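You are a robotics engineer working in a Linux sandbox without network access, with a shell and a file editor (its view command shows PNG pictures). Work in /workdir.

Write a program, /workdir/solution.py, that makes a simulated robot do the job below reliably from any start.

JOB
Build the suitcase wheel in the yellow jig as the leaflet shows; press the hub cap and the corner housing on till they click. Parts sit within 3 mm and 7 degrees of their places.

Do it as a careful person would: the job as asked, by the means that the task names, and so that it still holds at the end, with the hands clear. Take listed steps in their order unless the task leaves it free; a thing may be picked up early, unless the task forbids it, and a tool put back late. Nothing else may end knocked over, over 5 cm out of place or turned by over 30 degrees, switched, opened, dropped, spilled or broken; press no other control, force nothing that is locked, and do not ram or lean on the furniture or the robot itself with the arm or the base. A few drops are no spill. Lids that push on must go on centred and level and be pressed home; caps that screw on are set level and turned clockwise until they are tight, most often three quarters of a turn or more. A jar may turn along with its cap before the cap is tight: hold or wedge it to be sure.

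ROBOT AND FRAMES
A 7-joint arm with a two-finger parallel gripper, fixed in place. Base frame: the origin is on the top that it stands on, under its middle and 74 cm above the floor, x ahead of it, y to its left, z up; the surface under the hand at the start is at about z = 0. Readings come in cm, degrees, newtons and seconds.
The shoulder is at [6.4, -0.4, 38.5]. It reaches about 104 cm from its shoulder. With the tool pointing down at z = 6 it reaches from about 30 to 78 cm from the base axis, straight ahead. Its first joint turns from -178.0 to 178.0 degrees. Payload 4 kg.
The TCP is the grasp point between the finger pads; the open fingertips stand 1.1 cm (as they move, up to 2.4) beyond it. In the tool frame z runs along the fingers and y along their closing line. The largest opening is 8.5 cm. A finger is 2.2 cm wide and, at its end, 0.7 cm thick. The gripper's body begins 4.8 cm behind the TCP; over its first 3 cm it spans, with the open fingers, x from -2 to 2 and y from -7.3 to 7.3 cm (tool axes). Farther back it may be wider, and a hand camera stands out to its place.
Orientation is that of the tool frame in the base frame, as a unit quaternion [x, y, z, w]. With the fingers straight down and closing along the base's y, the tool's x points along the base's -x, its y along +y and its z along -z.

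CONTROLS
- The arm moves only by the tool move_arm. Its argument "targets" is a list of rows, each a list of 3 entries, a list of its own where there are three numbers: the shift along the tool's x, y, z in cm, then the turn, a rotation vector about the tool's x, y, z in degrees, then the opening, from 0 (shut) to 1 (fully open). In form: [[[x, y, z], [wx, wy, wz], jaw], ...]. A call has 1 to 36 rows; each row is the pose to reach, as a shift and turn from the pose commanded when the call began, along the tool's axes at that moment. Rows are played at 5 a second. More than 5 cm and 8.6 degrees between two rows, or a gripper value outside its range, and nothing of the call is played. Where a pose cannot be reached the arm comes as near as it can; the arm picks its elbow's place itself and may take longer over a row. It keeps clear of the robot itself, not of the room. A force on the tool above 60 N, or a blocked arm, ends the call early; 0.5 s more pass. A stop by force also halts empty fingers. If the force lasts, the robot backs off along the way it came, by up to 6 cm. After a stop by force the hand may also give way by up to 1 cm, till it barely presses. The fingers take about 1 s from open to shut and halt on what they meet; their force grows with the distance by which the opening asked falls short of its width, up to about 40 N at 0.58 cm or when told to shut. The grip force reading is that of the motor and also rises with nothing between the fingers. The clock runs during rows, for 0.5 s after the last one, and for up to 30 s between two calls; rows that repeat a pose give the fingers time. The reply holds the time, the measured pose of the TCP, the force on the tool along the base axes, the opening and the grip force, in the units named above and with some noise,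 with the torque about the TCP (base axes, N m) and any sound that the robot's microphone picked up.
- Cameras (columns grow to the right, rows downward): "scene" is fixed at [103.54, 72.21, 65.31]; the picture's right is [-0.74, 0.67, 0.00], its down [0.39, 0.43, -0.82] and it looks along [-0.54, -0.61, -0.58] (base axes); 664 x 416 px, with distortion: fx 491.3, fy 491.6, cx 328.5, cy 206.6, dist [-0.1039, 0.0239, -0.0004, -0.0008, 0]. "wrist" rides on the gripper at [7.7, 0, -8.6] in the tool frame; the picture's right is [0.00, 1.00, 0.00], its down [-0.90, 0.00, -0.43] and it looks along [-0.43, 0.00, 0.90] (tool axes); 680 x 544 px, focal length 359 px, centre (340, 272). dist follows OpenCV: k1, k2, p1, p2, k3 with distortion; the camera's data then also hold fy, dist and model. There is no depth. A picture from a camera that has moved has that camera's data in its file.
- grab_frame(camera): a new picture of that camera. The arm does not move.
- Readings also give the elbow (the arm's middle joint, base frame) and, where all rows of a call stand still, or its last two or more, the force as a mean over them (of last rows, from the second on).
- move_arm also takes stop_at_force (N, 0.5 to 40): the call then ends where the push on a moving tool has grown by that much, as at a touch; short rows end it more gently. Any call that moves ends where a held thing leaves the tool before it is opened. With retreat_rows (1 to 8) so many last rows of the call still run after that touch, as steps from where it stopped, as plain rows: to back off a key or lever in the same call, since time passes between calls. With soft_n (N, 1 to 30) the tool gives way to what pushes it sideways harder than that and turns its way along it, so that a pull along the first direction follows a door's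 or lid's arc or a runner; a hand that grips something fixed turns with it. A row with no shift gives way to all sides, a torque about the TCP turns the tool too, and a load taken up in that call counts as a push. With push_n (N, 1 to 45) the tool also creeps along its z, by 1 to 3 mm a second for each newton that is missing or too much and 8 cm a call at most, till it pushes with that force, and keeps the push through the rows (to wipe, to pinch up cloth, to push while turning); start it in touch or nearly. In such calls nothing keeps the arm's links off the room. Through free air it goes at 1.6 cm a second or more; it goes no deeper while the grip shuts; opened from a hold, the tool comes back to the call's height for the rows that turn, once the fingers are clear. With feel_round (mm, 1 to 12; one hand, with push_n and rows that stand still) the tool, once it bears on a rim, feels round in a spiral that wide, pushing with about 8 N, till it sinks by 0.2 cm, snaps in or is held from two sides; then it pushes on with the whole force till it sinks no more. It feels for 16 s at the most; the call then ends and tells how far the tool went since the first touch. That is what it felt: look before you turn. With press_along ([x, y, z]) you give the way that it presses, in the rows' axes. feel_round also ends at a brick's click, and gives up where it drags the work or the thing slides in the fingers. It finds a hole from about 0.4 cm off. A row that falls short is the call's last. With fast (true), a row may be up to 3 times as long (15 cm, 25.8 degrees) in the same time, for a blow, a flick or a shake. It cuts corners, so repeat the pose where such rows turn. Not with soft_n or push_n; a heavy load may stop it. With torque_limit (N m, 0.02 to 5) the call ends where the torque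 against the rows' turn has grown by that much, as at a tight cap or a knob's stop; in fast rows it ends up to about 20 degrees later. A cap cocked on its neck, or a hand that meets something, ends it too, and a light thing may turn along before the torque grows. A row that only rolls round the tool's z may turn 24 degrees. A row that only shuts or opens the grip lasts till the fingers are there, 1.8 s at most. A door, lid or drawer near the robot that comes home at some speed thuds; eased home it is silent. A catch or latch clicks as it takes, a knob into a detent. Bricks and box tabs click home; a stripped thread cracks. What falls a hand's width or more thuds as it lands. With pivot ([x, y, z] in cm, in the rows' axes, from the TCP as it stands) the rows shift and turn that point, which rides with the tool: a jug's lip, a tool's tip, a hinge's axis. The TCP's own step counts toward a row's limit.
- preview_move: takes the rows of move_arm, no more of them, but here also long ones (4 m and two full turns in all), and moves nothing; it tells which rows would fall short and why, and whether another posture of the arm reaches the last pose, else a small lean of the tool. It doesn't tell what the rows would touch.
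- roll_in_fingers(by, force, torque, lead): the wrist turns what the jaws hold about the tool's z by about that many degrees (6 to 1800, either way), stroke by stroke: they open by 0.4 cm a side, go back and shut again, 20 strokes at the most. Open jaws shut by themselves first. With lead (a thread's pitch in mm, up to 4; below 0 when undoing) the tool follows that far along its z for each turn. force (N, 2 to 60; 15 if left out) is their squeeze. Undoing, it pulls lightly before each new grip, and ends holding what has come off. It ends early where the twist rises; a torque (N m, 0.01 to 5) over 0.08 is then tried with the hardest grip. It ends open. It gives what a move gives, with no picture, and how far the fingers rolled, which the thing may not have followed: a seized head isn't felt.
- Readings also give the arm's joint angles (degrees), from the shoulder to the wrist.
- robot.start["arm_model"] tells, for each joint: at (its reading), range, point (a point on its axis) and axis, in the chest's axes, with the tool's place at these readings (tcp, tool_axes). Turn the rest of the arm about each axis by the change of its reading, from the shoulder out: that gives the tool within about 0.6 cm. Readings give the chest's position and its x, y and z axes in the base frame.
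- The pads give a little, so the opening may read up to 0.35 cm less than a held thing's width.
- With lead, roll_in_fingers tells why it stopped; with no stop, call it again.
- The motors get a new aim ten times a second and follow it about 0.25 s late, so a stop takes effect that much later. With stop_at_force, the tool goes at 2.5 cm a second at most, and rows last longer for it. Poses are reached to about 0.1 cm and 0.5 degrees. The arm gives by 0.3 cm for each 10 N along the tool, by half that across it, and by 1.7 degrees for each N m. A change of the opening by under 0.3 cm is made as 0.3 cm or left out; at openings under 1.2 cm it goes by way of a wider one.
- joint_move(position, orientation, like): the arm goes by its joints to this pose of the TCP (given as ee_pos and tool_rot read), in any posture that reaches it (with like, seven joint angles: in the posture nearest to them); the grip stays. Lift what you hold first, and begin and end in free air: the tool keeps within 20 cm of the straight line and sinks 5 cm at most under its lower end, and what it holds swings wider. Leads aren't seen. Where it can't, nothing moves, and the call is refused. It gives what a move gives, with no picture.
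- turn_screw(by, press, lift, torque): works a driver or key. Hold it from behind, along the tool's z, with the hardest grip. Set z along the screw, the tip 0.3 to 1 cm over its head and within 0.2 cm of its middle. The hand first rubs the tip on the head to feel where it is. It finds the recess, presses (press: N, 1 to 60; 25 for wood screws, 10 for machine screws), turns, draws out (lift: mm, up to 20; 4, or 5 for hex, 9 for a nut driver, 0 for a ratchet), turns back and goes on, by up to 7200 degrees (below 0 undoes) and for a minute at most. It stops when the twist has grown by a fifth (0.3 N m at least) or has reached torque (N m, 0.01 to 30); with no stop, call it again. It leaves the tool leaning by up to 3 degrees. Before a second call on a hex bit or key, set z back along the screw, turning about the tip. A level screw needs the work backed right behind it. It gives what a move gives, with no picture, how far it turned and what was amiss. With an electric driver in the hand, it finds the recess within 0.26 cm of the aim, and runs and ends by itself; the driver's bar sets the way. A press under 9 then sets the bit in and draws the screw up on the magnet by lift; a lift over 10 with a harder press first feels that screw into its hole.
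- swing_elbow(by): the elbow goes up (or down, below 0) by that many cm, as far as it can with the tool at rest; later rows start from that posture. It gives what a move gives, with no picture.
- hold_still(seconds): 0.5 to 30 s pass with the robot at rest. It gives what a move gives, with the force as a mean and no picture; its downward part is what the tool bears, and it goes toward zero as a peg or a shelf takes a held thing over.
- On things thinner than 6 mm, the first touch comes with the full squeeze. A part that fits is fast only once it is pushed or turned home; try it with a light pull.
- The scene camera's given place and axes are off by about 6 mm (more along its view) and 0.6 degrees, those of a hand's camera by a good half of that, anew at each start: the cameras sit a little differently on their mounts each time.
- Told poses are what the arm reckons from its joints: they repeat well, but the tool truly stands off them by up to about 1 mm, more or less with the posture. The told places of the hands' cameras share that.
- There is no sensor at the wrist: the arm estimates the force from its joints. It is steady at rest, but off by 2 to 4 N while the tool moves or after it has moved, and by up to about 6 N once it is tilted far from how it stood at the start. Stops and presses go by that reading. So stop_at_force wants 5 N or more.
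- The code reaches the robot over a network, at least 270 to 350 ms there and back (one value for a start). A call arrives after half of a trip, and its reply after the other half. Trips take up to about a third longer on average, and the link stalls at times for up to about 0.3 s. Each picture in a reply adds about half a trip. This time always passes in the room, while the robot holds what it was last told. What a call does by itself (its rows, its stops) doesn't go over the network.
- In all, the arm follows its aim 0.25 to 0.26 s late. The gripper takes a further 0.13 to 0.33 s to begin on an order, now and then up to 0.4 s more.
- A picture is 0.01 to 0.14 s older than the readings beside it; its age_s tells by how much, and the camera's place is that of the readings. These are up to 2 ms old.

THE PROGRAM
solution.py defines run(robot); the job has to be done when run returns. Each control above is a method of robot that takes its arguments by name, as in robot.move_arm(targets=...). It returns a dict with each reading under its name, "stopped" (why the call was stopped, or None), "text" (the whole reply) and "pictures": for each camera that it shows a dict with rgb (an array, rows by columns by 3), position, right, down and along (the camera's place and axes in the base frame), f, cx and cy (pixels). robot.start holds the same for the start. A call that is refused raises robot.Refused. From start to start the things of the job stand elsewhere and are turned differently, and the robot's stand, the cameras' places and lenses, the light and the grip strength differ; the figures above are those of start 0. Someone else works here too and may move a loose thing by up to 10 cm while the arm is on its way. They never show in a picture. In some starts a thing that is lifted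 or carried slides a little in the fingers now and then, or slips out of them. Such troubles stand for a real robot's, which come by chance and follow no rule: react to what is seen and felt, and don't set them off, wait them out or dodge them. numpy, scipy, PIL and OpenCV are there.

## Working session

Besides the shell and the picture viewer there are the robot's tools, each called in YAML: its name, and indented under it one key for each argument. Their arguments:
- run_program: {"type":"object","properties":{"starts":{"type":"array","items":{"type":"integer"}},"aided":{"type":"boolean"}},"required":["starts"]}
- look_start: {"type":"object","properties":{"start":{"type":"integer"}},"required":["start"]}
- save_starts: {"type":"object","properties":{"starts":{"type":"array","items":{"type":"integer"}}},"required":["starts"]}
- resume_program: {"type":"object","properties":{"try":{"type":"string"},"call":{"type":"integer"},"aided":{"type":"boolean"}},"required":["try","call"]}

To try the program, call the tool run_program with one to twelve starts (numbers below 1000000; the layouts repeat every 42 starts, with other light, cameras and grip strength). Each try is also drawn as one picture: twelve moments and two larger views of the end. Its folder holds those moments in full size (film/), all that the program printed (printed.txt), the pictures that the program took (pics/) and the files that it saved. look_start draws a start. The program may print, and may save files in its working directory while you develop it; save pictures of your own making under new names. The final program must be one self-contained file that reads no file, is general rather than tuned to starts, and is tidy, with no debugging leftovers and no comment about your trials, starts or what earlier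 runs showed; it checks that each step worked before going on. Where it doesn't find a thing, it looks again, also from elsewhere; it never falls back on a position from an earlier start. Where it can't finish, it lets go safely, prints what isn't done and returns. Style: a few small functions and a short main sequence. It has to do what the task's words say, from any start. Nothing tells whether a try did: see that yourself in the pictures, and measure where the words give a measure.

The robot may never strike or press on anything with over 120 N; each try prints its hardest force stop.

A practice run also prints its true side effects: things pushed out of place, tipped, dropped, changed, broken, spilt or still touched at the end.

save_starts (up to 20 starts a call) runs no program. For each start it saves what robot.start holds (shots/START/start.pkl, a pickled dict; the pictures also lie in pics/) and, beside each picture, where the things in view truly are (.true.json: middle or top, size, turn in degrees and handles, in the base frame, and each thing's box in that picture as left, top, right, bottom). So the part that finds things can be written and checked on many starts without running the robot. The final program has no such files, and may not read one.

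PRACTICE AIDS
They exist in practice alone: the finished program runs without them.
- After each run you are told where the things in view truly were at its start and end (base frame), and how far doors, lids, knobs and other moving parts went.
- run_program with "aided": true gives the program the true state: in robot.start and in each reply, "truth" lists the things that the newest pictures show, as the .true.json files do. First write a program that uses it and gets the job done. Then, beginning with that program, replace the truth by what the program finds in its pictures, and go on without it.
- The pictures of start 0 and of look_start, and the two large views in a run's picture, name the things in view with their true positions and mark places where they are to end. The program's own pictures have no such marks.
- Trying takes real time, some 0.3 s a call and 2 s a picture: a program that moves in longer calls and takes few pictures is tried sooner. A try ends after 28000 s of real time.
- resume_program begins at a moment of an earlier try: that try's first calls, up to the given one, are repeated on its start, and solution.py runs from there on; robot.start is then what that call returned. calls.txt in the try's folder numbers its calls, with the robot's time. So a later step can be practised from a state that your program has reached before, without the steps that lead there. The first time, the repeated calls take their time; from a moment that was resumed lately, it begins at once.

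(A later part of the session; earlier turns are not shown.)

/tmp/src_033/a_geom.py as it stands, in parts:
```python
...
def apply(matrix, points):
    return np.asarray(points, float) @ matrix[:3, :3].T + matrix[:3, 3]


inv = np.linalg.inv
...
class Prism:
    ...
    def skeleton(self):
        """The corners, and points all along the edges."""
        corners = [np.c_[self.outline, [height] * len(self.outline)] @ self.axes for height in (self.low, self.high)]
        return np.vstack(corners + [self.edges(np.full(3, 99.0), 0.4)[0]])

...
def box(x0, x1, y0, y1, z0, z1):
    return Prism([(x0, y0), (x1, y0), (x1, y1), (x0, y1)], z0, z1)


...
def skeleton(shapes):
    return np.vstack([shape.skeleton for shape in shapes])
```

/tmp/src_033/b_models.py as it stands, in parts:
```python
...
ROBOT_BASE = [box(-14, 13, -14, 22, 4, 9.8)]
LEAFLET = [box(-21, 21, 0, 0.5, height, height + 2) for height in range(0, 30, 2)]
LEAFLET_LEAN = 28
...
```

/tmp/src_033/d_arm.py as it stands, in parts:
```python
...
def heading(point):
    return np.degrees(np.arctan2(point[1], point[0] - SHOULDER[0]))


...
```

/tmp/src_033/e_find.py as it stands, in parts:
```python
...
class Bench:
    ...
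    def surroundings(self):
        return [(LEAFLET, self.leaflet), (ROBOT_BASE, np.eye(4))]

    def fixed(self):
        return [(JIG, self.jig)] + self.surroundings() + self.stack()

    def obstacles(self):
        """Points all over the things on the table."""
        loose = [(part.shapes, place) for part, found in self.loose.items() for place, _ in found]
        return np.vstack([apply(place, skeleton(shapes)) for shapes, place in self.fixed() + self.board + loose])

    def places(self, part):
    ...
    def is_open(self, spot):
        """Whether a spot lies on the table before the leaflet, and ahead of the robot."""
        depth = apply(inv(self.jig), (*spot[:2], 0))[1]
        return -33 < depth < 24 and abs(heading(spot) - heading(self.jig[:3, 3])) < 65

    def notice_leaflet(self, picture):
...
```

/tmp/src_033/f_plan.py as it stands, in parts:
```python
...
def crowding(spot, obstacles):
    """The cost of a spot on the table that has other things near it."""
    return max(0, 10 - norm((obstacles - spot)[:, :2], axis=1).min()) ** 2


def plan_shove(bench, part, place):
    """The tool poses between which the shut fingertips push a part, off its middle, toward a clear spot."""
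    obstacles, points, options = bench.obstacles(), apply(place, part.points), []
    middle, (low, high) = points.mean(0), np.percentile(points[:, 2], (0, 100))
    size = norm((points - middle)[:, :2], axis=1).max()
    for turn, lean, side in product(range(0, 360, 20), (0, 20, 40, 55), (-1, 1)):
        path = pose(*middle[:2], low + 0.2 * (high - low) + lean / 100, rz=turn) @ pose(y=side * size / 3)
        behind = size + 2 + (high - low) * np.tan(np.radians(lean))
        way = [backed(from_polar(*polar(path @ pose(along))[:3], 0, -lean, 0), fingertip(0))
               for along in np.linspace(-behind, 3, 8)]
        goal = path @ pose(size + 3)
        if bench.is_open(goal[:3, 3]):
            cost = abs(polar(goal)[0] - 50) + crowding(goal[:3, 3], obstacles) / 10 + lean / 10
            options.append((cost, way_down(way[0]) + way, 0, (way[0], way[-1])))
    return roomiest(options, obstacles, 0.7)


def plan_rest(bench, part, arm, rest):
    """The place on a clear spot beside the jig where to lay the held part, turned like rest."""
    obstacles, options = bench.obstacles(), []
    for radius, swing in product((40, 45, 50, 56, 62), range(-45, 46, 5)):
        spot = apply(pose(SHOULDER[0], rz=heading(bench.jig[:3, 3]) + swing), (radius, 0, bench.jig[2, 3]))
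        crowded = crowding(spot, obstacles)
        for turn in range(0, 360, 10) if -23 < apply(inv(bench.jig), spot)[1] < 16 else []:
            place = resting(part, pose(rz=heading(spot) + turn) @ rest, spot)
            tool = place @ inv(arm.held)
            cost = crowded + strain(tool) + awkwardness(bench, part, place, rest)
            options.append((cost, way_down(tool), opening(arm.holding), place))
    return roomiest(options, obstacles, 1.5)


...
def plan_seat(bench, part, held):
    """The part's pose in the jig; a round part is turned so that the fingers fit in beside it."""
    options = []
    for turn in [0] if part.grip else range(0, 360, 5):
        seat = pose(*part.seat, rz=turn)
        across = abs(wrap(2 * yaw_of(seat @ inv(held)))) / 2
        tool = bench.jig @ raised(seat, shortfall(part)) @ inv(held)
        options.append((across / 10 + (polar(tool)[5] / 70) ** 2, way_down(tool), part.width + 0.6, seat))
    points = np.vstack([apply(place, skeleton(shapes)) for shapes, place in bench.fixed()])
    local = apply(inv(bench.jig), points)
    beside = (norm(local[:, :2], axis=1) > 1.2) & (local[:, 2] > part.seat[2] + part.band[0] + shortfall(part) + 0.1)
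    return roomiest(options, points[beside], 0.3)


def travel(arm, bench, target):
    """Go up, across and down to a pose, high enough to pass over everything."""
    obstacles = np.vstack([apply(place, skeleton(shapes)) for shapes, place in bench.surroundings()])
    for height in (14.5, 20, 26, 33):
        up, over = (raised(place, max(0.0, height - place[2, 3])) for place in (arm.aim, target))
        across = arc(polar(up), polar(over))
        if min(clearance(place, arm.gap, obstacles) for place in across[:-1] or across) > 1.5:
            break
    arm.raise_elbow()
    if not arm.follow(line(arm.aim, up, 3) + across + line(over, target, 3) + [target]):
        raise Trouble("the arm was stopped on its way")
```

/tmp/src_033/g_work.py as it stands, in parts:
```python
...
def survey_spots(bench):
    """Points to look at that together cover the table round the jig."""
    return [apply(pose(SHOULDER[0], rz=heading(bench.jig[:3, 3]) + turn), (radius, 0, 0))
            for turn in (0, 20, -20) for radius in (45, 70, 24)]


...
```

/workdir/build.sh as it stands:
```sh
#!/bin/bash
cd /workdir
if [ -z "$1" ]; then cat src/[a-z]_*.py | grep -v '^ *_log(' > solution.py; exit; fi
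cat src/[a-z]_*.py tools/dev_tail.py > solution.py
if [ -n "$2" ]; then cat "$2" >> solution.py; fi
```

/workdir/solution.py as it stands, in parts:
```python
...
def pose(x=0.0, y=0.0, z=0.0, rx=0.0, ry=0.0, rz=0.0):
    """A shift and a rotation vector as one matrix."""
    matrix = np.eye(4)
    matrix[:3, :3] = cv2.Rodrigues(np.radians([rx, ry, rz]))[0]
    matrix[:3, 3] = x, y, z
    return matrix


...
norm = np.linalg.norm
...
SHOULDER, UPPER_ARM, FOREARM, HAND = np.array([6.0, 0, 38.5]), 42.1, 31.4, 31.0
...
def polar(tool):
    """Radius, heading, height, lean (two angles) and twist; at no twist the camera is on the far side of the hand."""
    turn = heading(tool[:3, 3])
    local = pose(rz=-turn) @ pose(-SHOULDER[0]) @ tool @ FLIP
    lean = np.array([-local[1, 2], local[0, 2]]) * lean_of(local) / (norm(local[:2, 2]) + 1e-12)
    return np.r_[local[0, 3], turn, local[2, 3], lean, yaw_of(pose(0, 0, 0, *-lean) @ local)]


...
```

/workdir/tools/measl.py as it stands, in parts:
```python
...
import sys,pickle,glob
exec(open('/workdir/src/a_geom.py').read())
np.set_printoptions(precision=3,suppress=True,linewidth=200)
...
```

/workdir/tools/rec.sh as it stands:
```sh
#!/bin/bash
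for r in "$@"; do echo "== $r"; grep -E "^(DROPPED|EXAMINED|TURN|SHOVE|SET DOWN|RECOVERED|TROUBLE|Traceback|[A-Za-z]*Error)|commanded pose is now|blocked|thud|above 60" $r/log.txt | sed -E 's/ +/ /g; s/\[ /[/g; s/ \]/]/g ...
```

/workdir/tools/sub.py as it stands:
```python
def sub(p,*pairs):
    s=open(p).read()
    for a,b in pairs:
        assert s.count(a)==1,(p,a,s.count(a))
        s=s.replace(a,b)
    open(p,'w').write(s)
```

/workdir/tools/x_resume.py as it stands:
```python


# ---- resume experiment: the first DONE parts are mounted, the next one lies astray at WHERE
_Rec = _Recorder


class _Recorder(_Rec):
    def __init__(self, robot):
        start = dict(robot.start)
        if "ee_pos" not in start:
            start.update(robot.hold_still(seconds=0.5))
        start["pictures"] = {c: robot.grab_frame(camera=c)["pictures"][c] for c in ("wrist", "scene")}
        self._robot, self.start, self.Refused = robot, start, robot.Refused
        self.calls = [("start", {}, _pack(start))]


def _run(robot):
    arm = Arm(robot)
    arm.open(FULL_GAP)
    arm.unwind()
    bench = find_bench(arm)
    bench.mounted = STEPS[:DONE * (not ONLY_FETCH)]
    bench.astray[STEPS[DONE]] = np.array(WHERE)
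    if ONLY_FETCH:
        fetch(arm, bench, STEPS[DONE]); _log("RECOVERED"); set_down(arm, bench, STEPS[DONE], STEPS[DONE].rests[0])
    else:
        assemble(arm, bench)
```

run_program:
  starts: [65,66,67,68,69,70,71,72,84,85,86,87]

```text
start 65: the program ran to its end; ended at 646 s after 361 calls; force stops 0; side effects: none; picture: runs/033_start65/film.png
truly, at the start (base frame, cm): axle pin middle [40.7, 59.8, 2.7], turned 179.0 degrees; spinner wheel middle [20.9, 71.6, 0.7], turned 62.0 degrees; ball bearing middle [37.7, 55.3, 0.3], turned -78.0 degrees; wheel fork middle [37.4, 68.8, 2.5], turned 66.0 degrees; ball bearing middle [11.3, 61.4, 0.3], turned 141.0 degrees; spinner wheel middle [17.7, 29.9, 0.7], turned -122.0 degrees; hub cap middle [15.9, 59.3, 0.6], turned 68.0 degrees; corner housing middle [25.2, 34.0, 2.8], turned -86.0 degrees; wheel leaflet middle [55.5, 43.3, 13.3], turned -146.0 degrees
truly, at the end (base frame, cm): spinner wheel middle [27.7, 58.7, 2.1], turned -7.0 degrees; wheel fork middle [26.4, 56.4, 3.6], turned 19.0 degrees; spinner wheel middle [27.7, 58.7, 5.2], turned -147.0 degrees; hub cap middle [27.7, 58.7, 6.4], turned 141.0 degrees; corner housing middle [24.0, 53.6, 3.6], turned 45.0 degrees; fork board middle [38.9, 71.7, 1.3], turned -131.0 degrees; wheel leaflet middle [55.5, 43.3, 13.3], turned -146.0 degrees
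lower wheel: it slipped out of the fingers
hub cap: it slipped out of the fingers
The wheel is built.

start 66: the program ran to its end; ended at 371 s after 223 calls; force stops 0; side effects: none; picture: runs/033_start66/film.png
truly, at the start (base frame, cm): axle pin middle [62.6, 13.6, 2.7], turned 151.0 degrees; spinner wheel middle [45.0, 29.0, 0.7], turned -112.0 degrees; ball bearing middle [72.5, 20.6, 0.3], turned -171.0 degrees; wheel fork middle [63.6, 1.5, 2.5], turned 20.0 degrees; ball bearing middle [31.4, 6.7, 0.3], turned 104.0 degrees; spinner wheel middle [28.2, 21.3, 0.7], turned 144.0 degrees; hub cap middle [40.7, 2.1, 0.6], turned 52.0 degrees; corner housing middle [24.7, 6.2, 2.8], turned -116.0 degrees
truly, at the end (base frame, cm): spinner wheel middle [51.0, 16.9, 2.1], turned -151.0 degrees; wheel fork middle [48.5, 16.1, 3.6], turned -50.0 degrees; spinner wheel middle [51.1, 16.9, 5.2], turned 105.0 degrees; hub cap middle [51.1, 16.9, 6.4], turned 53.0 degrees; corner housing middle [44.8, 15.9, 3.6], turned 0.0 degrees; wheel leaflet middle [47.8, -13.8, 13.3], turned 177.0 degrees; fork board middle [66.7, 2.5, 1.3], turned -177.0 degrees
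The wheel is built.

start 67: the program ran to its end; ended at 377 s after 215 calls; force stops 0; side effects: none; picture: runs/033_start67/film.png
truly, at the start (base frame, cm): axle pin middle [40.4, 30.5, 2.7], turned -76.0 degrees; spinner wheel middle [31.4, 28.7, 0.7], turned -177.0 degrees; ball bearing middle [50.7, 11.4, 0.3], turned -25.0 degrees; wheel fork middle [29.7, 11.2, 2.5], turned -97.0 degrees; ball bearing middle [65.7, 28.7, 0.3], turned -152.0 degrees; spinner wheel middle [53.7, 38.4, 0.7], turned 17.0 degrees; hub cap middle [60.9, 44.5, 0.6], turned 97.0 degrees; corner housing middle [47.3, 45.1, 2.8], turned 82.0 degrees; fork board middle [29.2, 8.0, 1.3], turned 66.0 degrees; wheel leaflet middle [20.3, 43.2, 13.3], turned 49.0 degrees
truly, at the end (base frame, cm): spinner wheel middle [43.1, 19.1, 2.1], turned 178.0 degrees; wheel fork middle [44.2, 21.5, 3.6], turned -78.0 degrees; spinner wheel middle [43.1, 19.1, 5.2], turned 41.0 degrees; hub cap middle [43.0, 19.1, 6.4], turned 100.0 degrees; corner housing middle [46.7, 24.2, 3.6], turned -134.0 degrees; fork board middle [29.2, 8.0, 1.3], turned 66.0 degrees; wheel leaflet middle [20.3, 43.2, 13.3], turned 49.0 degrees
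The wheel is built.

start 68: the program ran to its end; ended at 384 s after 212 calls; force stops 0; side effects: none; picture: runs/033_start68/film.png
truly, at the start (base frame, cm): axle pin middle [79.1, 26.2, 2.7], turned 7.0 degrees; spinner wheel middle [56.6, 29.5, 0.7], turned -66.0 degrees; ball bearing middle [29.7, 12.5, 0.3], turned -105.0 degrees; wheel fork middle [68.9, 3.5, 2.5], turned 37.0 degrees; ball bearing middle [24.9, 16.2, 0.3], turned 169.0 degrees; spinner wheel middle [30.1, 28.2, 0.7], turned -160.0 degrees; hub cap middle [47.7, 3.0, 0.6], turned 149.0 degrees; corner housing middle [37.0, 17.8, 2.8], turned -120.0 degrees; fork board middle [71.6, 5.4, 1.3], turned -160.0 degrees; wheel leaflet middle [45.8, -13.7, 13.3], turned -178.0 degrees
truly, at the end (base frame, cm): spinner wheel middle [56.0, 17.0, 2.1], turned -98.0 degrees; wheel fork middle [53.5, 16.1, 3.6], turned 67.0 degrees; spinner wheel middle [56.1, 16.9, 5.2], turned 150.0 degrees; hub cap middle [56.1, 16.9, 6.4], turned 148.0 degrees; corner housing middle [49.9, 15.9, 3.6], turned 0.0 degrees; fork board middle [71.6, 5.4, 1.3], turned -160.0 degrees; wheel leaflet middle [45.8, -13.7, 13.3], turned -178.0 degrees
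The wheel is built.

start 69: the program ran to its end; ended at 398 s after 236 calls; force stops 0; side effects: none; picture: runs/033_start69/film.png
truly, at the start (base frame, cm): axle pin middle [77.4, 17.4, 2.7], turned 84.0 degrees; spinner wheel middle [83.5, 29.9, 0.7], turned -158.0 degrees; ball bearing middle [60.9, 9.9, 0.3], turned 68.0 degrees; wheel fork middle [74.8, 8.3, 2.5], turned 25.0 degrees; ball bearing middle [43.6, 15.7, 0.3], turned 109.0 degrees; spinner wheel middle [44.9, 32.5, 0.7], turned 142.0 degrees; hub cap middle [40.9, 8.0, 0.6], turned -120.0 degrees; corner housing middle [34.3, 13.6, 2.8], turned -118.0 degrees
truly, at the end (base frame, cm): spinner wheel middle [61.0, 21.9, 2.1], turned -176.0 degrees; wheel fork middle [58.5, 21.1, 3.6], turned 76.0 degrees; spinner wheel middle [61.0, 21.9, 5.2], turned 102.0 degrees; hub cap middle [61.1, 21.9, 6.4], turned -131.0 degrees; corner housing middle [54.8, 20.9, 3.6], turned 0.0 degrees; fork board middle [77.8, 9.6, 1.3], turned -172.0 degrees; wheel leaflet middle [64.4, -8.2, 13.3], turned 175.0 degrees
The wheel is built.

start 70: the program ran to its end; ended at 430 s after 268 calls; force stops 0; side effects: none; picture: runs/033_start70/film.png
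truly, at the start (base frame, cm): axle pin middle [59.3, 25.6, 2.7], turned -73.0 degrees; spinner wheel middle [50.6, 6.6, 0.7], turned 38.0 degrees; ball bearing middle [73.1, 31.1, 0.3], turned 160.0 degrees; wheel fork middle [75.1, 2.3, 2.5], turned 12.0 degrees; ball bearing middle [65.3, 28.7, 0.3], turned -81.0 degrees; spinner wheel middle [31.8, 24.4, 0.7], turned -160.0 degrees; hub cap middle [38.6, 0.7, 0.6], turned -27.0 degrees; corner housing middle [30.5, 7.1, 2.8], turned -163.0 degrees
truly, at the end (base frame, cm): spinner wheel middle [61.0, 16.9, 2.1], turned -12.0 degrees; wheel fork middle [58.6, 16.2, 3.6], turned -1.0 degrees; spinner wheel middle [61.1, 17.0, 5.2], turned 169.0 degrees; hub cap middle [61.1, 17.0, 6.4], turned -27.0 degrees; corner housing middle [54.9, 15.9, 3.6], turned 0.0 degrees; fork board middle [78.3, 2.8, 1.3], turned 175.0 degrees; wheel leaflet middle [47.4, -16.2, 13.3], turned -175.0 degrees
The wheel is built.

start 71: the program ran to its end; ended at 411 s after 248 calls; force stops 0; side effects: none; picture: runs/033_start71/film.png
truly, at the start (base frame, cm): axle pin middle [70.8, 15.7, 2.7], turned -7.0 degrees; spinner wheel middle [77.6, 22.0, 0.7], turned 104.0 degrees; ball bearing middle [53.7, 30.9, 0.3], turned -109.0 degrees; wheel fork middle [78.1, 10.0, 2.5], turned 13.0 degrees; ball bearing middle [44.9, 14.0, 0.3], turned 0.0 degrees; spinner wheel middle [33.4, 34.2, 0.7], turned 149.0 degrees; hub cap middle [46.9, 31.0, 0.6], turned 20.0 degrees; corner housing middle [30.0, 11.2, 2.8], turned -146.0 degrees
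truly, at the end (base frame, cm): spinner wheel middle [61.0, 21.9, 2.1], turned 84.0 degrees; wheel fork middle [58.5, 21.1, 3.6], turned 68.0 degrees; spinner wheel middle [61.0, 21.9, 5.2], turned 101.0 degrees; hub cap middle [61.1, 21.9, 6.4], turned -40.0 degrees; corner housing middle [54.9, 20.9, 3.6], turned 0.0 degrees; wheel leaflet middle [48.6, -7.5, 13.3], turned 172.0 degrees; fork board middle [81.3, 10.6, 1.3], turned 176.0 degrees
The wheel is built.

start 72: the program ran to its end; ended at 415 s after 249 calls; force stops 0; side effects: none; picture: runs/033_start72/film.png
truly, at the start (base frame, cm): axle pin middle [74.0, 25.5, 2.7], turned -40.0 degrees; spinner wheel middle [80.4, 35.9, 0.7], turned 105.0 degrees; ball bearing middle [55.5, 13.2, 0.3], turned -98.0 degrees; wheel fork middle [74.1, 13.8, 2.5], turned 19.0 degrees; ball bearing middle [61.1, 37.4, 0.3], turned -174.0 degrees; spinner wheel middle [43.1, 31.7, 0.7], turned 179.0 degrees; hub cap middle [29.4, 23.7, 0.6], turned 169.0 degrees; corner housing middle [39.4, 10.8, 2.8], turned -173.0 degrees
truly, at the end (base frame, cm): spinner wheel middle [61.0, 21.9, 2.1], turned 76.0 degrees; wheel fork middle [58.6, 21.2, 3.6], turned -28.0 degrees; spinner wheel middle [61.1, 21.9, 5.2], turned 136.0 degrees; hub cap middle [61.1, 21.9, 6.4], turned 120.0 degrees; corner housing middle [54.9, 21.0, 3.6], turned 0.0 degrees; wheel leaflet middle [66.1, -4.5, 13.3], turned 177.0 degrees; fork board middle [77.2, 14.8, 1.3], turned -178.0 degrees
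The wheel is built.

start 84: the program ran to its end; ended at 717 s after 403 calls; force stops 0; side effects: none; picture: runs/033_start84/film.png
truly, at the start (base frame, cm): axle pin middle [86.2, 12.3, 2.7], turned 20.0 degrees; spinner wheel middle [72.5, 29.5, 0.7], turned -55.0 degrees; ball bearing middle [40.5, 19.5, 0.3], turned 111.0 degrees; wheel fork middle [67.0, 3.3, 2.5], turned 24.0 degrees; ball bearing middle [28.4, 13.9, 0.3], turned -10.0 degrees; spinner wheel middle [38.6, 27.8, 0.7], turned 178.0 degrees; hub cap middle [29.8, -2.4, 0.6], turned 161.0 degrees; corner housing middle [42.4, 12.3, 2.8], turned -163.0 degrees; wheel leaflet middle [63.2, -13.3, 13.3], turned -175.0 degrees; fork board middle [70.0, 4.5, 1.3], turned -173.0 degrees
truly, at the end (base frame, cm): spinner wheel middle [61.0, 16.9, 2.1], turned -75.0 degrees; wheel fork middle [58.5, 16.1, 3.6], turned 24.0 degrees; spinner wheel middle [61.0, 16.9, 5.2], turned 137.0 degrees; hub cap middle [34.5, -7.3, 1.1], turned -146.0 degrees; corner housing middle [42.4, 12.3, 2.8], turned -163.0 degrees
hub cap: it slipped out of the fingers
hub cap: it was not found
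hub cap: it was not found
hub cap: it was not found
hub cap: it was not found
hub cap: it was not found
hub cap: it was not found
hub cap: it was not found
hub cap: it was not found
hub cap: it was not found
hub cap: it was not found
Giving up: it was not found. Not mounted: hub cap, corner housing.

start 85: the program ran to its end; ended at 466 s after 264 calls; force stops 0; side effects: none; picture: runs/033_start85/film.png
truly, at the start (base frame, cm): axle pin middle [63.1, 30.0, 2.7], turned -1.0 degrees; spinner wheel middle [73.3, 16.0, 0.7], turned 6.0 degrees; ball bearing middle [46.3, 34.3, 0.3], turned -141.0 degrees; wheel fork middle [57.3, 8.3, 2.5], turned 19.0 degrees; ball bearing middle [23.9, 30.4, 0.3], turned -158.0 degrees; spinner wheel middle [35.1, 31.5, 0.7], turned 161.0 degrees; hub cap middle [51.1, 35.4, 0.6], turned 22.0 degrees; corner housing middle [27.6, 13.8, 2.8], turned -156.0 degrees; fork board middle [60.5, 9.2, 1.3], turned -178.0 degrees; wheel leaflet middle [47.8, -10.2, 13.3], turned 179.0 degrees
truly, at the end (base frame, cm): spinner wheel middle [56.0, 21.9, 2.1], turned -4.0 degrees; wheel fork middle [53.5, 21.1, 3.6], turned 43.0 degrees; spinner wheel middle [56.0, 22.0, 5.2], turned 90.0 degrees; hub cap middle [56.1, 22.0, 6.4], turned -16.0 degrees; corner housing middle [49.9, 20.9, 3.6], turned 0.0 degrees; fork board middle [60.5, 9.2, 1.3], turned -178.0 degrees; wheel leaflet middle [47.8, -10.2, 13.3], turned 179.0 degrees
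upper wheel: it slipped out of the fingers
The wheel is built.

start 86: the program ran to its end; ended at 399 s after 235 calls; force stops 0; side effects: none; picture: runs/033_start86/film.png
truly, at the start (base frame, cm): axle pin middle [60.2, 4.3, 2.7], turned 10.0 degrees; spinner wheel middle [42.2, -23.2, 0.7], turned -3.0 degrees; ball bearing middle [43.5, -16.6, 0.3], turned 35.0 degrees; wheel fork middle [23.7, 1.8, 2.5], turned -142.0 degrees; ball bearing middle [76.0, 8.4, 0.3], turned -58.0 degrees; spinner wheel middle [69.9, -16.0, 0.7], turned -22.0 degrees; hub cap middle [57.7, -15.3, 0.6], turned -8.0 degrees; corner housing middle [67.8, 2.6, 2.8], turned 41.0 degrees; wheel leaflet middle [42.9, 19.9, 13.3], turned -2.0 degrees
truly, at the end (base frame, cm): spinner wheel middle [43.9, -6.9, 2.1], turned 23.0 degrees; wheel fork middle [46.4, -6.1, 3.6], turned -105.0 degrees; spinner wheel middle [43.9, -6.9, 5.2], turned -15.0 degrees; hub cap middle [43.9, -6.9, 6.4], turned 32.0 degrees; corner housing middle [50.1, -5.9, 3.6], turned -180.0 degrees; wheel leaflet middle [42.9, 19.9, 13.3], turned -2.0 degrees; fork board middle [21.0, -0.1, 1.3], turned 21.0 degrees
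lower wheel: it is no longer where it was seen
The wheel is built.

start 87: the program ran to its end; ended at 441 s after 260 calls; force stops 0; side effects: none; picture: runs/033_start87/film.png
truly, at the start (base frame, cm): axle pin middle [55.9, 12.4, 2.7], turned -30.0 degrees; spinner wheel middle [77.4, 27.0, 0.7], turned -159.0 degrees; ball bearing middle [44.8, 32.4, 0.3], turned 63.0 degrees; wheel fork middle [69.5, 16.0, 2.5], turned 11.0 degrees; ball bearing middle [22.4, 27.5, 0.3], turned 118.0 degrees; spinner wheel middle [25.1, 21.0, 0.7], turned 167.0 degrees; hub cap middle [28.5, 30.5, 0.6], turned -48.0 degrees; corner housing middle [32.5, 12.4, 2.8], turned -132.0 degrees
truly, at the end (base frame, cm): spinner wheel middle [51.0, 21.9, 2.1], turned -178.0 degrees; wheel fork middle [48.5, 21.2, 3.6], turned -71.0 degrees; spinner wheel middle [51.0, 21.9, 5.2], turned 116.0 degrees; hub cap middle [51.1, 21.9, 6.4], turned -102.0 degrees; corner housing middle [44.8, 21.0, 3.6], turned 8.0 degrees; wheel leaflet middle [39.5, -5.6, 13.3], turned -171.0 degrees; fork board middle [72.7, 16.5, 1.3], turned 175.0 degrees
The wheel is built.
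```

```bash
cd /workdir; W=150 tools/rec.sh runs/033_start84 | head -6; W=150 tools/rec.sh runs/033_start65 | head -20; tail -1 runs/033_start84/calls.txt
```

```text
== runs/033_start84
#171 move n=18 t=298.1 p=[43.21, 2.33, 14.47] F=[-1.1, -0.6, -1.5] gap=0.0 el=73 q7=-5 heard: thud | stopped in row 9: the held thing left the tool; t
TROUBLE hub cap it slipped out of the fingers
TROUBLE hub cap it was not found
TROUBLE hub cap it was not found
TROUBLE hub cap it was not found
== runs/033_start65
#38 move n=13 t=71.6 p=[25.03, 64.22, 14.57] F=[-2.0, 0.1, -0.8] gap=3.04 el=60 q7=-14 heard: thud | stopped in row 8: the held thing left the tool; t
TROUBLE lower wheel it slipped out of the fingers
EXAMINED lower wheel [23.47 67.53] m 0.70 [23.34 67.59 0.63] lean 0 
#251 move n=17 t=411.3 p=[18.39, 59.35, 14.56] F=[-1.8, 0.6, -1.5] gap=0.0 el=62 q7=8 heard: thud | stopped in row 7: the held thing left the tool; th
TROUBLE hub cap it slipped out of the fingers
EXAMINED hub cap [14.61 58.58] m 0.59 [14.6 58.57 0.58] lean 177 
TURN hub cap at [14.6 58.6 1.13] lean 177 polar [58 82 2 -2 -57 -1.] -> lean 90 slope 30 tip in part [-0.15 0.42 0.02]
SET DOWN hub cap [0.02 0.02 0.1] up [0.34 -0.94 0.] polar [51.5 94.81 2.75 0 30 -0.]
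EXAMINED hub cap [1.6 49.8] m 0.44 [1.64 49.81 1.08] lean 90 
TURN hub cap at [1.59 50.36 1.08] lean 90 polar [49 95 3 3 -20 -1.] -> lean 45 slope 25 tip in part [-0.26 -0.45 0.26]
SET DOWN hub cap [-0.05 0.04 0.12] up [0.35 0.61 0.71] polar [56.73 94.8 2.69 -0 25 0.01]
EXAMINED hub cap [1.15 56.63] m 0.59 [1.17 56.59 0.53] lean 0 
403 717.0 s move_arm
```

View /workdir/runs/033_start84/film.png

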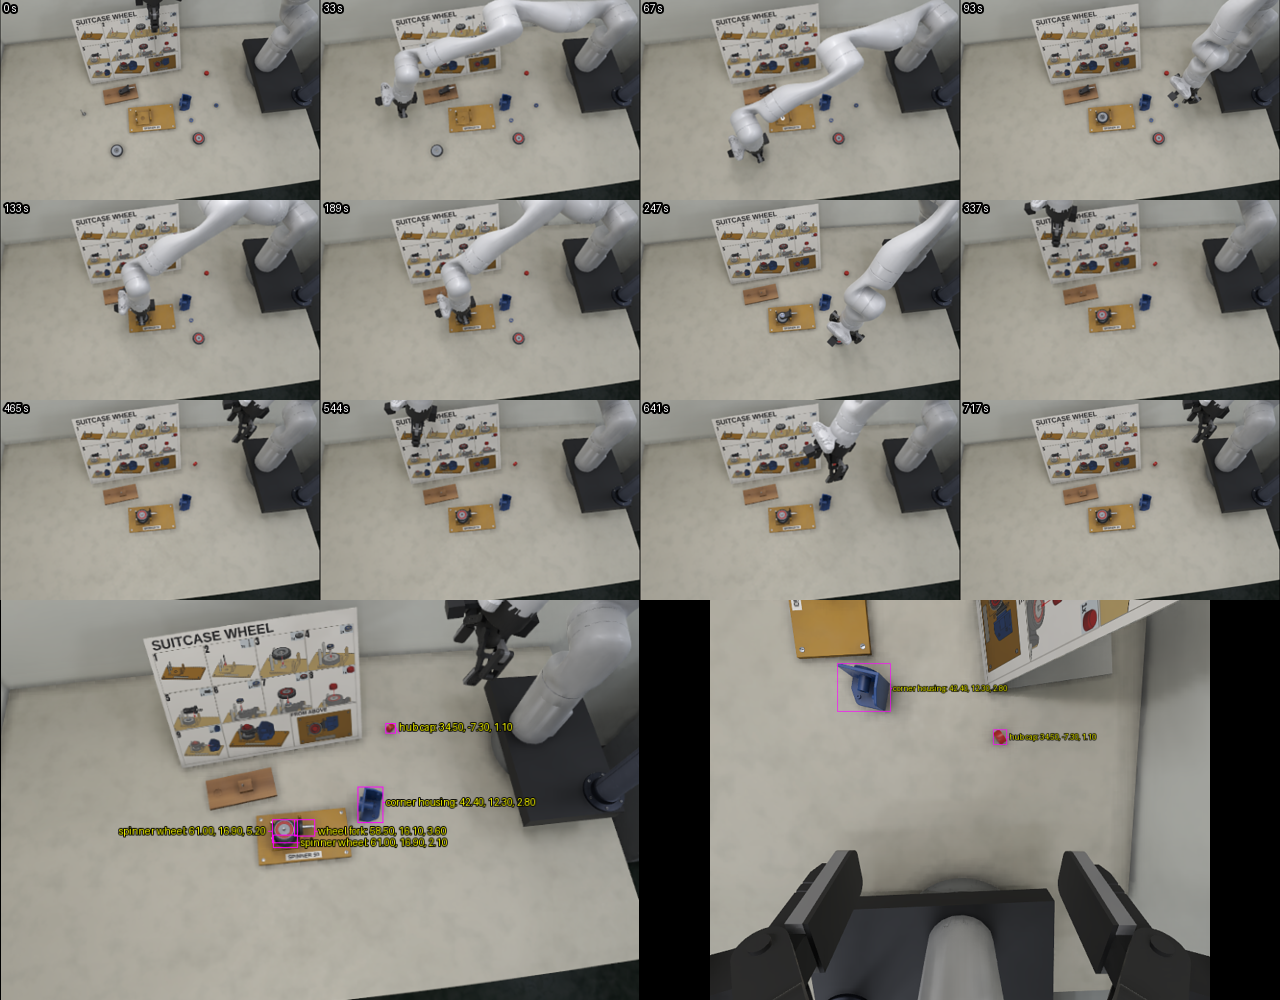

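```bash
cd /workdir; python3 - <<'EOF'
import sys; sys.path.insert(0,'tools')
from sub import sub
sub('src/b_models.py',
("LEAFLET = [box","WALL = [box(-60, 60, 45, 45.1, height, height + 6) for height in range(0, 48, 6)]\nLEAFLET = [box"))
sub('src/e_find.py',
('''        """Points all over the things on the table."""
        loose = [(part.shapes, place) for part, found in self.loose.items() for place, _ in found]
        return np.vstack([apply(place, skeleton(shapes)) for shapes, place in self.fixed() + self.board + loose])
''','''        """Points all over the things on the table, and over the wall behind it."""
        loose = [(part.shapes, place) for part, found in self.loose.items() for place, _ in found]
        return cloud(self.fixed() + self.board + loose + [(WALL, self.jig)])
'''),
('''        """Whether a spot lies on the table before the leaflet, and ahead of the robot."""
        depth = apply(inv(self.jig), (*spot[:2], 0))[1]
        return -33 < depth < 24 and abs(heading(spot) - heading(self.jig[:3, 3])) < 65
''','''        """Whether a spot lies on the table, ahead of the robot and not behind the leaflet."""
        on_jig, on_leaflet = (apply(inv(frame), (*spot[:2], 0)) for frame in (self.jig, self.leaflet))
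        behind = abs(on_leaflet[0]) < 21 and on_leaflet[1] > 2
        return -33 < on_jig[1] < 42 and not behind and abs(heading(spot) - heading(self.jig[:3, 3])) < 75
'''))
sub('src/a_geom.py',
('''    return np.vstack([shape.skeleton for shape in shapes])
''','''    return np.vstack([shape.skeleton for shape in shapes])


def cloud(things):
    """Points all over these (shapes, place) pairs."""
    return np.vstack([apply(place, skeleton(shapes)) for shapes, place in things])
'''))
sub('src/f_plan.py',
("    points = np.vstack([apply(place, skeleton(shapes)) for shapes, place in bench.fixed()])\n","    points = cloud(bench.fixed())\n"),
("    obstacles = np.vstack([apply(place, skeleton(shapes)) for shapes, place in bench.surroundings()])\n","    obstacles = cloud(bench.surroundings())\n"),
("        if bench.is_open(goal[:3, 3]):\n","        if bench.is_roomy(goal[:3, 3]):\n"),
("if -23 < apply(inv(bench.jig), spot)[1] < 16 else []","if bench.is_roomy(spot) else []"))
EOF
grep -n "is_roomy\|is_open" src/*.py
```

```text
src/e_find.py:190:    def is_open(self, spot):
src/e_find.py:229:        return sorted((each for each in found if self.is_open(each[1])), key=lambda each: norm(each[1] - near[:2]))
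src/f_plan.py:150:        if bench.is_roomy(goal[:3, 3]):
src/f_plan.py:162:        for turn in range(0, 360, 10) if bench.is_roomy(spot) else []:
```

```bash
cd /workdir; python3 - <<'EOF'
import sys; sys.path.insert(0,'tools')
from sub import sub
sub('src/f_plan.py',
("if bench.is_roomy(spot) else []","if -23 < apply(inv(bench.jig), spot)[1] < 16 else []"),
("""        goal = path @ pose(size + 3)
        if bench.is_roomy(goal[:3, 3]):
            cost = abs(polar(goal)[0] - 50) + crowding(goal[:3, 3], obstacles) / 10 + lean / 10
""","""        goal = apply(path, (size + 3, 0, 0))
        if bench.is_open(goal):
            cost = norm(goal - bench.spot(50, 0)) + crowding(goal, obstacles) / 10 + lean / 10
"""),
("        spot = apply(pose(SHOULDER[0], rz=heading(bench.jig[:3, 3]) + swing), (radius, 0, bench.jig[2, 3]))\n","        spot = bench.spot(radius, swing)\n"))
sub('src/e_find.py',
("    def is_open(self, spot):",'''    def spot(self, radius, swing):
        """A point on the table, this far from the shoulder and swung aside from the jig by this much."""
        return apply(pose(SHOULDER[0], rz=heading(self.jig[:3, 3]) + swing), (radius, 0, self.jig[2, 3]))

    def is_open(self, spot):'''))
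sub('src/g_work.py',
("""    return [apply(pose(SHOULDER[0], rz=heading(bench.jig[:3, 3]) + turn), (radius, 0, 0))
            for turn in (0, 20, -20) for radius in (45, 70, 24)]
""","""    return [bench.spot(radius, swing) for swing in (0, 20, -20) for radius in (45, 70, 24)]
"""))
EOF
./build.sh dev tools/x_resume.py; echo 'DONE, WHERE, ONLY_FETCH = 6, (43., 2., 3.), False' >> solution.py
```

```text
(no output)
```

resume_program:
  try: "033_start84"
  call: 174

```text
start 84: the program ran to its end; ended at 574 s after 122 calls; force stops 0; side effects: none; picture: runs/034_start84/film.png
truly, at the start (base frame, cm): axle pin middle [86.2, 12.3, 2.7], turned 20.0 degrees; spinner wheel middle [72.5, 29.5, 0.7], turned -55.0 degrees; ball bearing middle [40.5, 19.5, 0.3], turned 111.0 degrees; wheel fork middle [67.0, 3.3, 2.5], turned 24.0 degrees; ball bearing middle [28.4, 13.9, 0.3], turned -10.0 degrees; spinner wheel middle [38.6, 27.8, 0.7], turned 178.0 degrees; hub cap middle [29.8, -2.4, 0.6], turned 161.0 degrees; corner housing middle [42.4, 12.3, 2.8], turned -163.0 degrees; wheel leaflet middle [63.2, -13.3, 13.3], turned -175.0 degrees; fork board middle [70.0, 4.5, 1.3], turned -173.0 degrees
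truly, at the end (base frame, cm): spinner wheel middle [61.0, 17.0, 2.1], turned -77.0 degrees; wheel fork middle [58.5, 16.2, 3.6], turned 46.0 degrees; spinner wheel middle [61.0, 17.0, 5.2], turned 137.0 degrees; hub cap middle [61.1, 17.0, 6.4], turned -82.0 degrees; corner housing middle [54.8, 16.0, 3.6], turned 0.0 degrees; fork board middle [70.0, 4.5, 1.3], turned -173.0 degrees; wheel leaflet middle [63.2, -13.3, 13.3], turned -175.0 degrees
corner housing: it slipped out of the fingers
```

```bash
cd /workdir; ./build.sh dev; rm -rf /tmp/src_035; cp -r src /tmp/src_035
```

```text
(no output)
```

run_program:
  starts: [88,89,90,91,92,93,94,95,96,97,98,99]

```text
start 88: the program ran to its end; ended at 457 s after 274 calls; force stops 0; side effects: none; picture: runs/035_start88/film.png
truly, at the start (base frame, cm): axle pin middle [52.8, 39.7, 2.7], turned -25.0 degrees; spinner wheel middle [39.7, 39.1, 0.7], turned 4.0 degrees; ball bearing middle [61.3, 57.0, 0.3], turned -18.0 degrees; wheel fork middle [73.9, 35.3, 2.5], turned 55.0 degrees; ball bearing middle [33.5, 28.3, 0.3], turned 37.0 degrees; spinner wheel middle [37.3, 6.3, 0.7], turned -151.0 degrees; hub cap middle [65.0, 22.0, 0.6], turned 38.0 degrees; corner housing middle [53.6, 10.2, 2.8], turned -76.0 degrees; wheel leaflet middle [73.8, 1.9, 13.3], turned -141.0 degrees
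truly, at the end (base frame, cm): spinner wheel middle [55.9, 30.4, 2.1], turned 57.0 degrees; wheel fork middle [54.8, 28.0, 3.6], turned 88.0 degrees; spinner wheel middle [56.0, 30.4, 5.2], turned -118.0 degrees; hub cap middle [56.0, 30.4, 6.4], turned 62.0 degrees; corner housing middle [52.3, 25.3, 3.6], turned 45.0 degrees; fork board middle [75.9, 37.9, 1.3], turned -142.0 degrees; wheel leaflet middle [73.8, 1.9, 13.3], turned -141.0 degrees
lower wheel: it is no longer where it was seen
The wheel is built.

start 89: the program ran to its end; ended at 421 s after 254 calls; force stops 0; side effects: none; picture: runs/035_start89/film.png
truly, at the start (base frame, cm): axle pin middle [55.7, 19.4, 2.7], turned -58.0 degrees; spinner wheel middle [73.1, 19.6, 0.7], turned 105.0 degrees; ball bearing middle [59.6, 29.9, 0.3], turned 108.0 degrees; wheel fork middle [70.9, -1.9, 2.5], turned 19.0 degrees; ball bearing middle [61.3, -0.4, 0.3], turned 97.0 degrees; spinner wheel middle [34.0, 17.7, 0.7], turned -169.0 degrees; hub cap middle [55.7, 4.1, 0.6], turned -178.0 degrees; corner housing middle [46.0, 0.5, 2.8], turned -113.0 degrees
truly, at the end (base frame, cm): wheel fork middle [58.5, 11.2, 3.6], turned -52.0 degrees; spinner wheel middle [61.0, 12.0, 5.2], turned 165.0 degrees; hub cap middle [61.1, 12.0, 6.4], turned 102.0 degrees; corner housing middle [54.8, 11.0, 3.6], turned 0.0 degrees; fork board middle [74.0, -1.0, 1.3], turned -178.0 degrees; wheel leaflet middle [59.1, -20.7, 13.3], turned -175.0 degrees
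The wheel is built.

start 90: the program ran to its end; ended at 437 s after 269 calls; force stops 0; side effects: none; picture: runs/035_start90/film.png
truly, at the start (base frame, cm): axle pin middle [67.7, 50.9, 2.7], turned 13.0 degrees; spinner wheel middle [58.6, 61.0, 0.7], turned -62.0 degrees; ball bearing middle [41.0, 51.4, 0.3], turned 71.0 degrees; wheel fork middle [52.2, 43.3, 2.5], turned 65.0 degrees; ball bearing middle [37.3, 31.5, 0.3], turned -83.0 degrees; spinner wheel middle [9.4, 31.3, 0.7], turned -129.0 degrees; hub cap middle [22.7, 58.1, 0.6], turned 76.0 degrees; corner housing middle [26.3, 23.9, 2.8], turned -97.0 degrees; wheel leaflet middle [57.2, 21.8, 13.3], turned -128.0 degrees; fork board middle [53.7, 46.2, 1.3], turned -132.0 degrees
truly, at the end (base frame, cm): spinner wheel middle [34.7, 44.5, 2.1], turned -66.0 degrees; wheel fork middle [33.5, 42.2, 3.6], turned 74.0 degrees; spinner wheel middle [34.8, 44.5, 5.2], turned -164.0 degrees; hub cap middle [34.8, 44.6, 6.4], turned 55.0 degrees; corner housing middle [31.1, 39.4, 3.6], turned 45.0 degrees; fork board middle [53.7, 46.2, 1.3], turned -132.0 degrees; wheel leaflet middle [57.2, 21.8, 13.3], turned -128.0 degrees
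The wheel is built.

start 91: the program ran to its end; ended at 385 s after 225 calls; force stops 0; side effects: none; picture: runs/035_start91/film.png
truly, at the start (base frame, cm): axle pin middle [63.5, 10.6, 2.7], turned -41.0 degrees; spinner wheel middle [70.2, 13.0, 0.7], turned -165.0 degrees; ball bearing middle [54.8, 29.9, 0.3], turned 113.0 degrees; wheel fork middle [81.4, 13.7, 2.5], turned 50.0 degrees; ball bearing middle [50.7, 30.9, 0.3], turned 56.0 degrees; spinner wheel middle [42.5, 15.0, 0.7], turned -177.0 degrees; hub cap middle [47.9, 41.9, 0.6], turned -101.0 degrees; corner housing middle [37.9, 4.2, 2.8], turned -163.0 degrees
truly, at the end (base frame, cm): spinner wheel middle [61.0, 21.9, 2.1], turned -175.0 degrees; wheel fork middle [58.5, 21.2, 3.6], turned -62.0 degrees; spinner wheel middle [61.0, 21.9, 5.2], turned 165.0 degrees; hub cap middle [61.1, 21.9, 6.4], turned -150.0 degrees; corner housing middle [54.8, 20.9, 3.6], turned 0.0 degrees; wheel leaflet middle [61.8, -11.5, 13.3], turned -178.0 degrees; fork board middle [83.6, 16.1, 1.3], turned -147.0 degrees
The wheel is built.

start 92: the program ran to its end; ended at 370 s after 226 calls; force stops 0; side effects: none; picture: runs/035_start92/film.png
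truly, at the start (base frame, cm): axle pin middle [60.4, 5.3, 2.7], turned -156.0 degrees; spinner wheel middle [67.1, 6.3, 0.7], turned 96.0 degrees; ball bearing middle [51.2, 6.0, 0.3], turned 116.0 degrees; wheel fork middle [77.0, 9.4, 2.5], turned 30.0 degrees; ball bearing middle [30.1, 16.3, 0.3], turned -71.0 degrees; spinner wheel middle [36.6, 20.5, 0.7], turned 176.0 degrees; hub cap middle [54.6, 29.7, 0.6], turned -74.0 degrees; corner housing middle [36.2, 7.2, 2.8], turned -128.0 degrees; wheel leaflet middle [52.4, -12.2, 13.3], turned 172.0 degrees
truly, at the end (base frame, cm): spinner wheel middle [61.0, 16.9, 2.1], turned 114.0 degrees; wheel fork middle [58.5, 16.2, 3.6], turned 20.0 degrees; spinner wheel middle [61.1, 17.0, 5.2], turned 148.0 degrees; hub cap middle [61.1, 17.0, 6.4], turned -103.0 degrees; corner housing middle [54.8, 16.0, 3.6], turned 0.0 degrees; wheel leaflet middle [52.4, -12.2, 13.3], turned 172.0 degrees; fork board middle [79.8, 10.9, 1.3], turned -167.0 degrees
The wheel is built.

start 93: the program ran to its end; ended at 425 s after 247 calls; force stops 0; side effects: none; picture: runs/035_start93/film.png
truly, at the start (base frame, cm): axle pin middle [56.6, -5.6, 2.7], turned -23.0 degrees; spinner wheel middle [41.6, 26.6, 0.7], turned 149.0 degrees; ball bearing middle [48.0, -4.7, 0.3], turned -145.0 degrees; wheel fork middle [69.9, 2.2, 2.5], turned 35.0 degrees; ball bearing middle [40.0, -6.8, 0.3], turned 176.0 degrees; spinner wheel middle [28.8, 22.5, 0.7], turned 167.0 degrees; hub cap middle [40.8, -1.8, 0.6], turned -58.0 degrees; corner housing middle [22.4, 2.0, 2.8], turned -116.0 degrees; wheel leaflet middle [38.9, -21.1, 13.3], turned 178.0 degrees; fork board middle [72.7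, 3.9, 1.3], turned -162.0 degrees
truly, at the end (base frame, cm): spinner wheel middle [51.1, 11.9, 2.1], turned 107.0 degrees; wheel fork middle [48.5, 11.2, 3.6], turned 74.0 degrees; spinner wheel middle [51.1, 11.9, 5.2], turned 132.0 degrees; hub cap middle [51.1, 11.9, 6.4], turned -44.0 degrees; corner housing middle [44.9, 11.0, 3.6], turned 0.0 degrees; fork board middle [72.7, 3.9, 1.3], turned -162.0 degrees; wheel leaflet middle [38.9, -21.1, 13.3], turned 178.0 degrees
hub cap: it is no longer where it was seen
The wheel is built.

start 94: the program ran to its end; ended at 375 s after 221 calls; force stops 0; side effects: none; picture: runs/035_start94/film.png
truly, at the start (base frame, cm): axle pin middle [74.1, -3.8, 2.7], turned 153.0 degrees; spinner wheel middle [63.0, -1.0, 0.7], turned 7.0 degrees; ball bearing middle [43.5, 15.5, 0.3], turned -82.0 degrees; wheel fork middle [81.2, 7.0, 2.5], turned 15.0 degrees; ball bearing middle [68.4, 16.6, 0.3], turned -6.0 degrees; spinner wheel middle [32.8, 23.4, 0.7], turned 170.0 degrees; hub cap middle [52.5, 2.4, 0.6], turned -133.0 degrees; corner housing middle [41.3, -0.5, 2.8], turned -115.0 degrees
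truly, at the end (base frame, cm): spinner wheel middle [61.0, 11.9, 2.1], turned 7.0 degrees; wheel fork middle [58.5, 11.1, 3.6], turned 77.0 degrees; spinner wheel middle [61.0, 11.9, 5.2], turned 130.0 degrees; hub cap middle [61.1, 11.9, 6.4], turned -122.0 degrees; corner housing middle [54.9, 10.8, 3.6], turned 0.0 degrees; wheel leaflet middle [58.4, -19.6, 13.3], turned 170.0 degrees; fork board middle [84.4, 7.7, 1.3], turned 178.0 degrees
hub cap: it is no longer where it was seen
The wheel is built.

start 95: the program ran to its end; ended at 395 s after 218 calls; force stops 0; side effects: none; picture: runs/035_start95/film.png
truly, at the start (base frame, cm): spinner wheel middle [36.2, 9.0, 0.7], turned 95.0 degrees; ball bearing middle [51.3, 27.6, 0.3], turned 12.0 degrees; ball bearing middle [67.2, 33.7, 0.3], turned 108.0 degrees; spinner wheel middle [60.6, 13.8, 0.7], turned 34.0 degrees; hub cap middle [53.3, 38.6, 0.6], turned -5.0 degrees; corner housing middle [60.2, 32.9, 2.8], turned 46.0 degrees; fork board middle [15.2, 26.4, 1.3], turned -29.0 degrees; wheel leaflet middle [41.0, 52.5, 13.3], turned 0.0 degrees
truly, at the end (base frame, cm): spinner wheel middle [34.0, 23.1, 2.1], turned 75.0 degrees; wheel fork middle [36.4, 23.9, 3.6], turned -96.0 degrees; spinner wheel middle [33.9, 23.1, 5.2], turned 18.0 degrees; hub cap middle [33.8, 23.1, 6.4], turned -23.0 degrees; corner housing middle [40.1, 24.1, 3.6], turned 126.0 degrees; wheel leaflet middle [41.0, 52.5, 13.3], turned 0.0 degrees; fork board middle [15.2, 26.4, 1.3], turned -29.0 degrees
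The wheel is built.

start 96: the program ran to its end; ended at 421 s after 254 calls; force stops 0; side effects: none; picture: runs/035_start96/film.png
truly, at the start (base frame, cm): axle pin middle [69.1, 32.0, 2.7], turned -69.0 degrees; spinner wheel middle [92.0, 21.5, 0.7], turned 103.0 degrees; ball bearing middle [51.6, 33.0, 0.3], turned 137.0 degrees; wheel fork middle [74.0, 11.3, 2.5], turned 6.0 degrees; ball bearing middle [63.7, 7.7, 0.3], turned -39.0 degrees; spinner wheel middle [31.1, 27.1, 0.7], turned 170.0 degrees; hub cap middle [42.9, 29.3, 0.6], turned 140.0 degrees; corner housing middle [43.4, 9.4, 2.8], turned -125.0 degrees; wheel leaflet middle [70.5, -6.7, 13.3], turned 176.0 degrees
truly, at the end (base frame, cm): spinner wheel middle [61.0, 22.0, 2.1], turned 91.0 degrees; wheel fork middle [58.5, 21.2, 3.6], turned 18.0 degrees; spinner wheel middle [61.1, 22.0, 5.2], turned 119.0 degrees; hub cap middle [61.1, 22.0, 6.4], turned 99.0 degrees; corner housing middle [54.9, 20.9, 3.6], turned 0.0 degrees; fork board middle [77.2, 11.4, 1.3], turned 169.0 degrees; wheel leaflet middle [70.5, -6.7, 13.3], turned 176.0 degrees
The wheel is built.

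start 97: the program ran to its end; ended at 609 s after 315 calls; force stops 0; side effects: none; picture: runs/035_start97/film.png
truly, at the start (base frame, cm): axle pin middle [68.7, 29.8, 2.7], turned 28.0 degrees; spinner wheel middle [89.4, 24.3, 0.7], turned 25.0 degrees; ball bearing middle [56.3, 32.9, 0.3], turned 95.0 degrees; wheel fork middle [69.9, 7.3, 2.5], turned 15.0 degrees; ball bearing middle [57.0, 5.1, 0.3], turned 172.0 degrees; spinner wheel middle [43.8, 30.3, 0.7], turned 167.0 degrees; hub cap middle [42.6, 23.8, 0.6], turned -98.0 degrees; corner housing middle [30.3, 11.5, 2.8], turned -125.0 degrees
truly, at the end (base frame, cm): spinner wheel middle [61.0, 21.9, 2.1], turned 5.0 degrees; wheel fork middle [58.6, 21.1, 3.6], turned 61.0 degrees; spinner wheel middle [61.1, 21.9, 5.2], turned -15.0 degrees; hub cap middle [61.1, 21.9, 6.4], turned -129.0 degrees; corner housing middle [54.9, 20.8, 3.6], turned 0.0 degrees; fork board middle [73.1, 8.0, 1.3], turned 178.0 degrees; wheel leaflet middle [62.8, -12.4, 13.3], turned 179.0 degrees
upper bearing: it is no longer where it was seen
upper wheel: it slipped out of the fingers
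upper wheel: it slipped out of the fingers
The wheel is built.

start 98: the simulator could not run this start; take another

start 99: the program ran to its end; ended at 397 s after 252 calls; force stops 0; side effects: none; picture: runs/035_start99/film.png
truly, at the start (base frame, cm): axle pin middle [53.3, -3.3, 2.7], turned 10.0 degrees; spinner wheel middle [79.0, 19.9, 0.7], turned 38.0 degrees; ball bearing middle [43.8, -2.2, 0.3], turned 103.0 degrees; wheel fork middle [62.3, 0.4, 2.5], turned 43.0 degrees; ball bearing middle [48.2, 2.0, 0.3], turned 100.0 degrees; spinner wheel middle [35.6, 24.8, 0.7], turned -165.0 degrees; hub cap middle [27.2, 31.3, 0.6], turned 77.0 degrees; corner housing middle [27.6, 4.0, 2.8], turned -172.0 degrees; fork board middle [64.8, 2.5, 1.3], turned -154.0 degrees; wheel leaflet middle [55.9, -17.0, 13.3], turned -177.0 degrees
truly, at the end (base frame, cm): spinner wheel middle [56.0, 16.9, 2.1], turned 12.0 degrees; wheel fork middle [53.5, 16.2, 3.6], turned 70.0 degrees; spinner wheel middle [56.1, 16.9, 5.2], turned 162.0 degrees; hub cap middle [56.1, 16.9, 6.4], turned 16.0 degrees; corner housing middle [49.9, 15.9, 3.6], turned 0.0 degrees; fork board middle [64.8, 2.5, 1.3], turned -154.0 degrees; wheel leaflet middle [55.9, -17.0, 13.3], turned -177.0 degrees
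The wheel is built.
```

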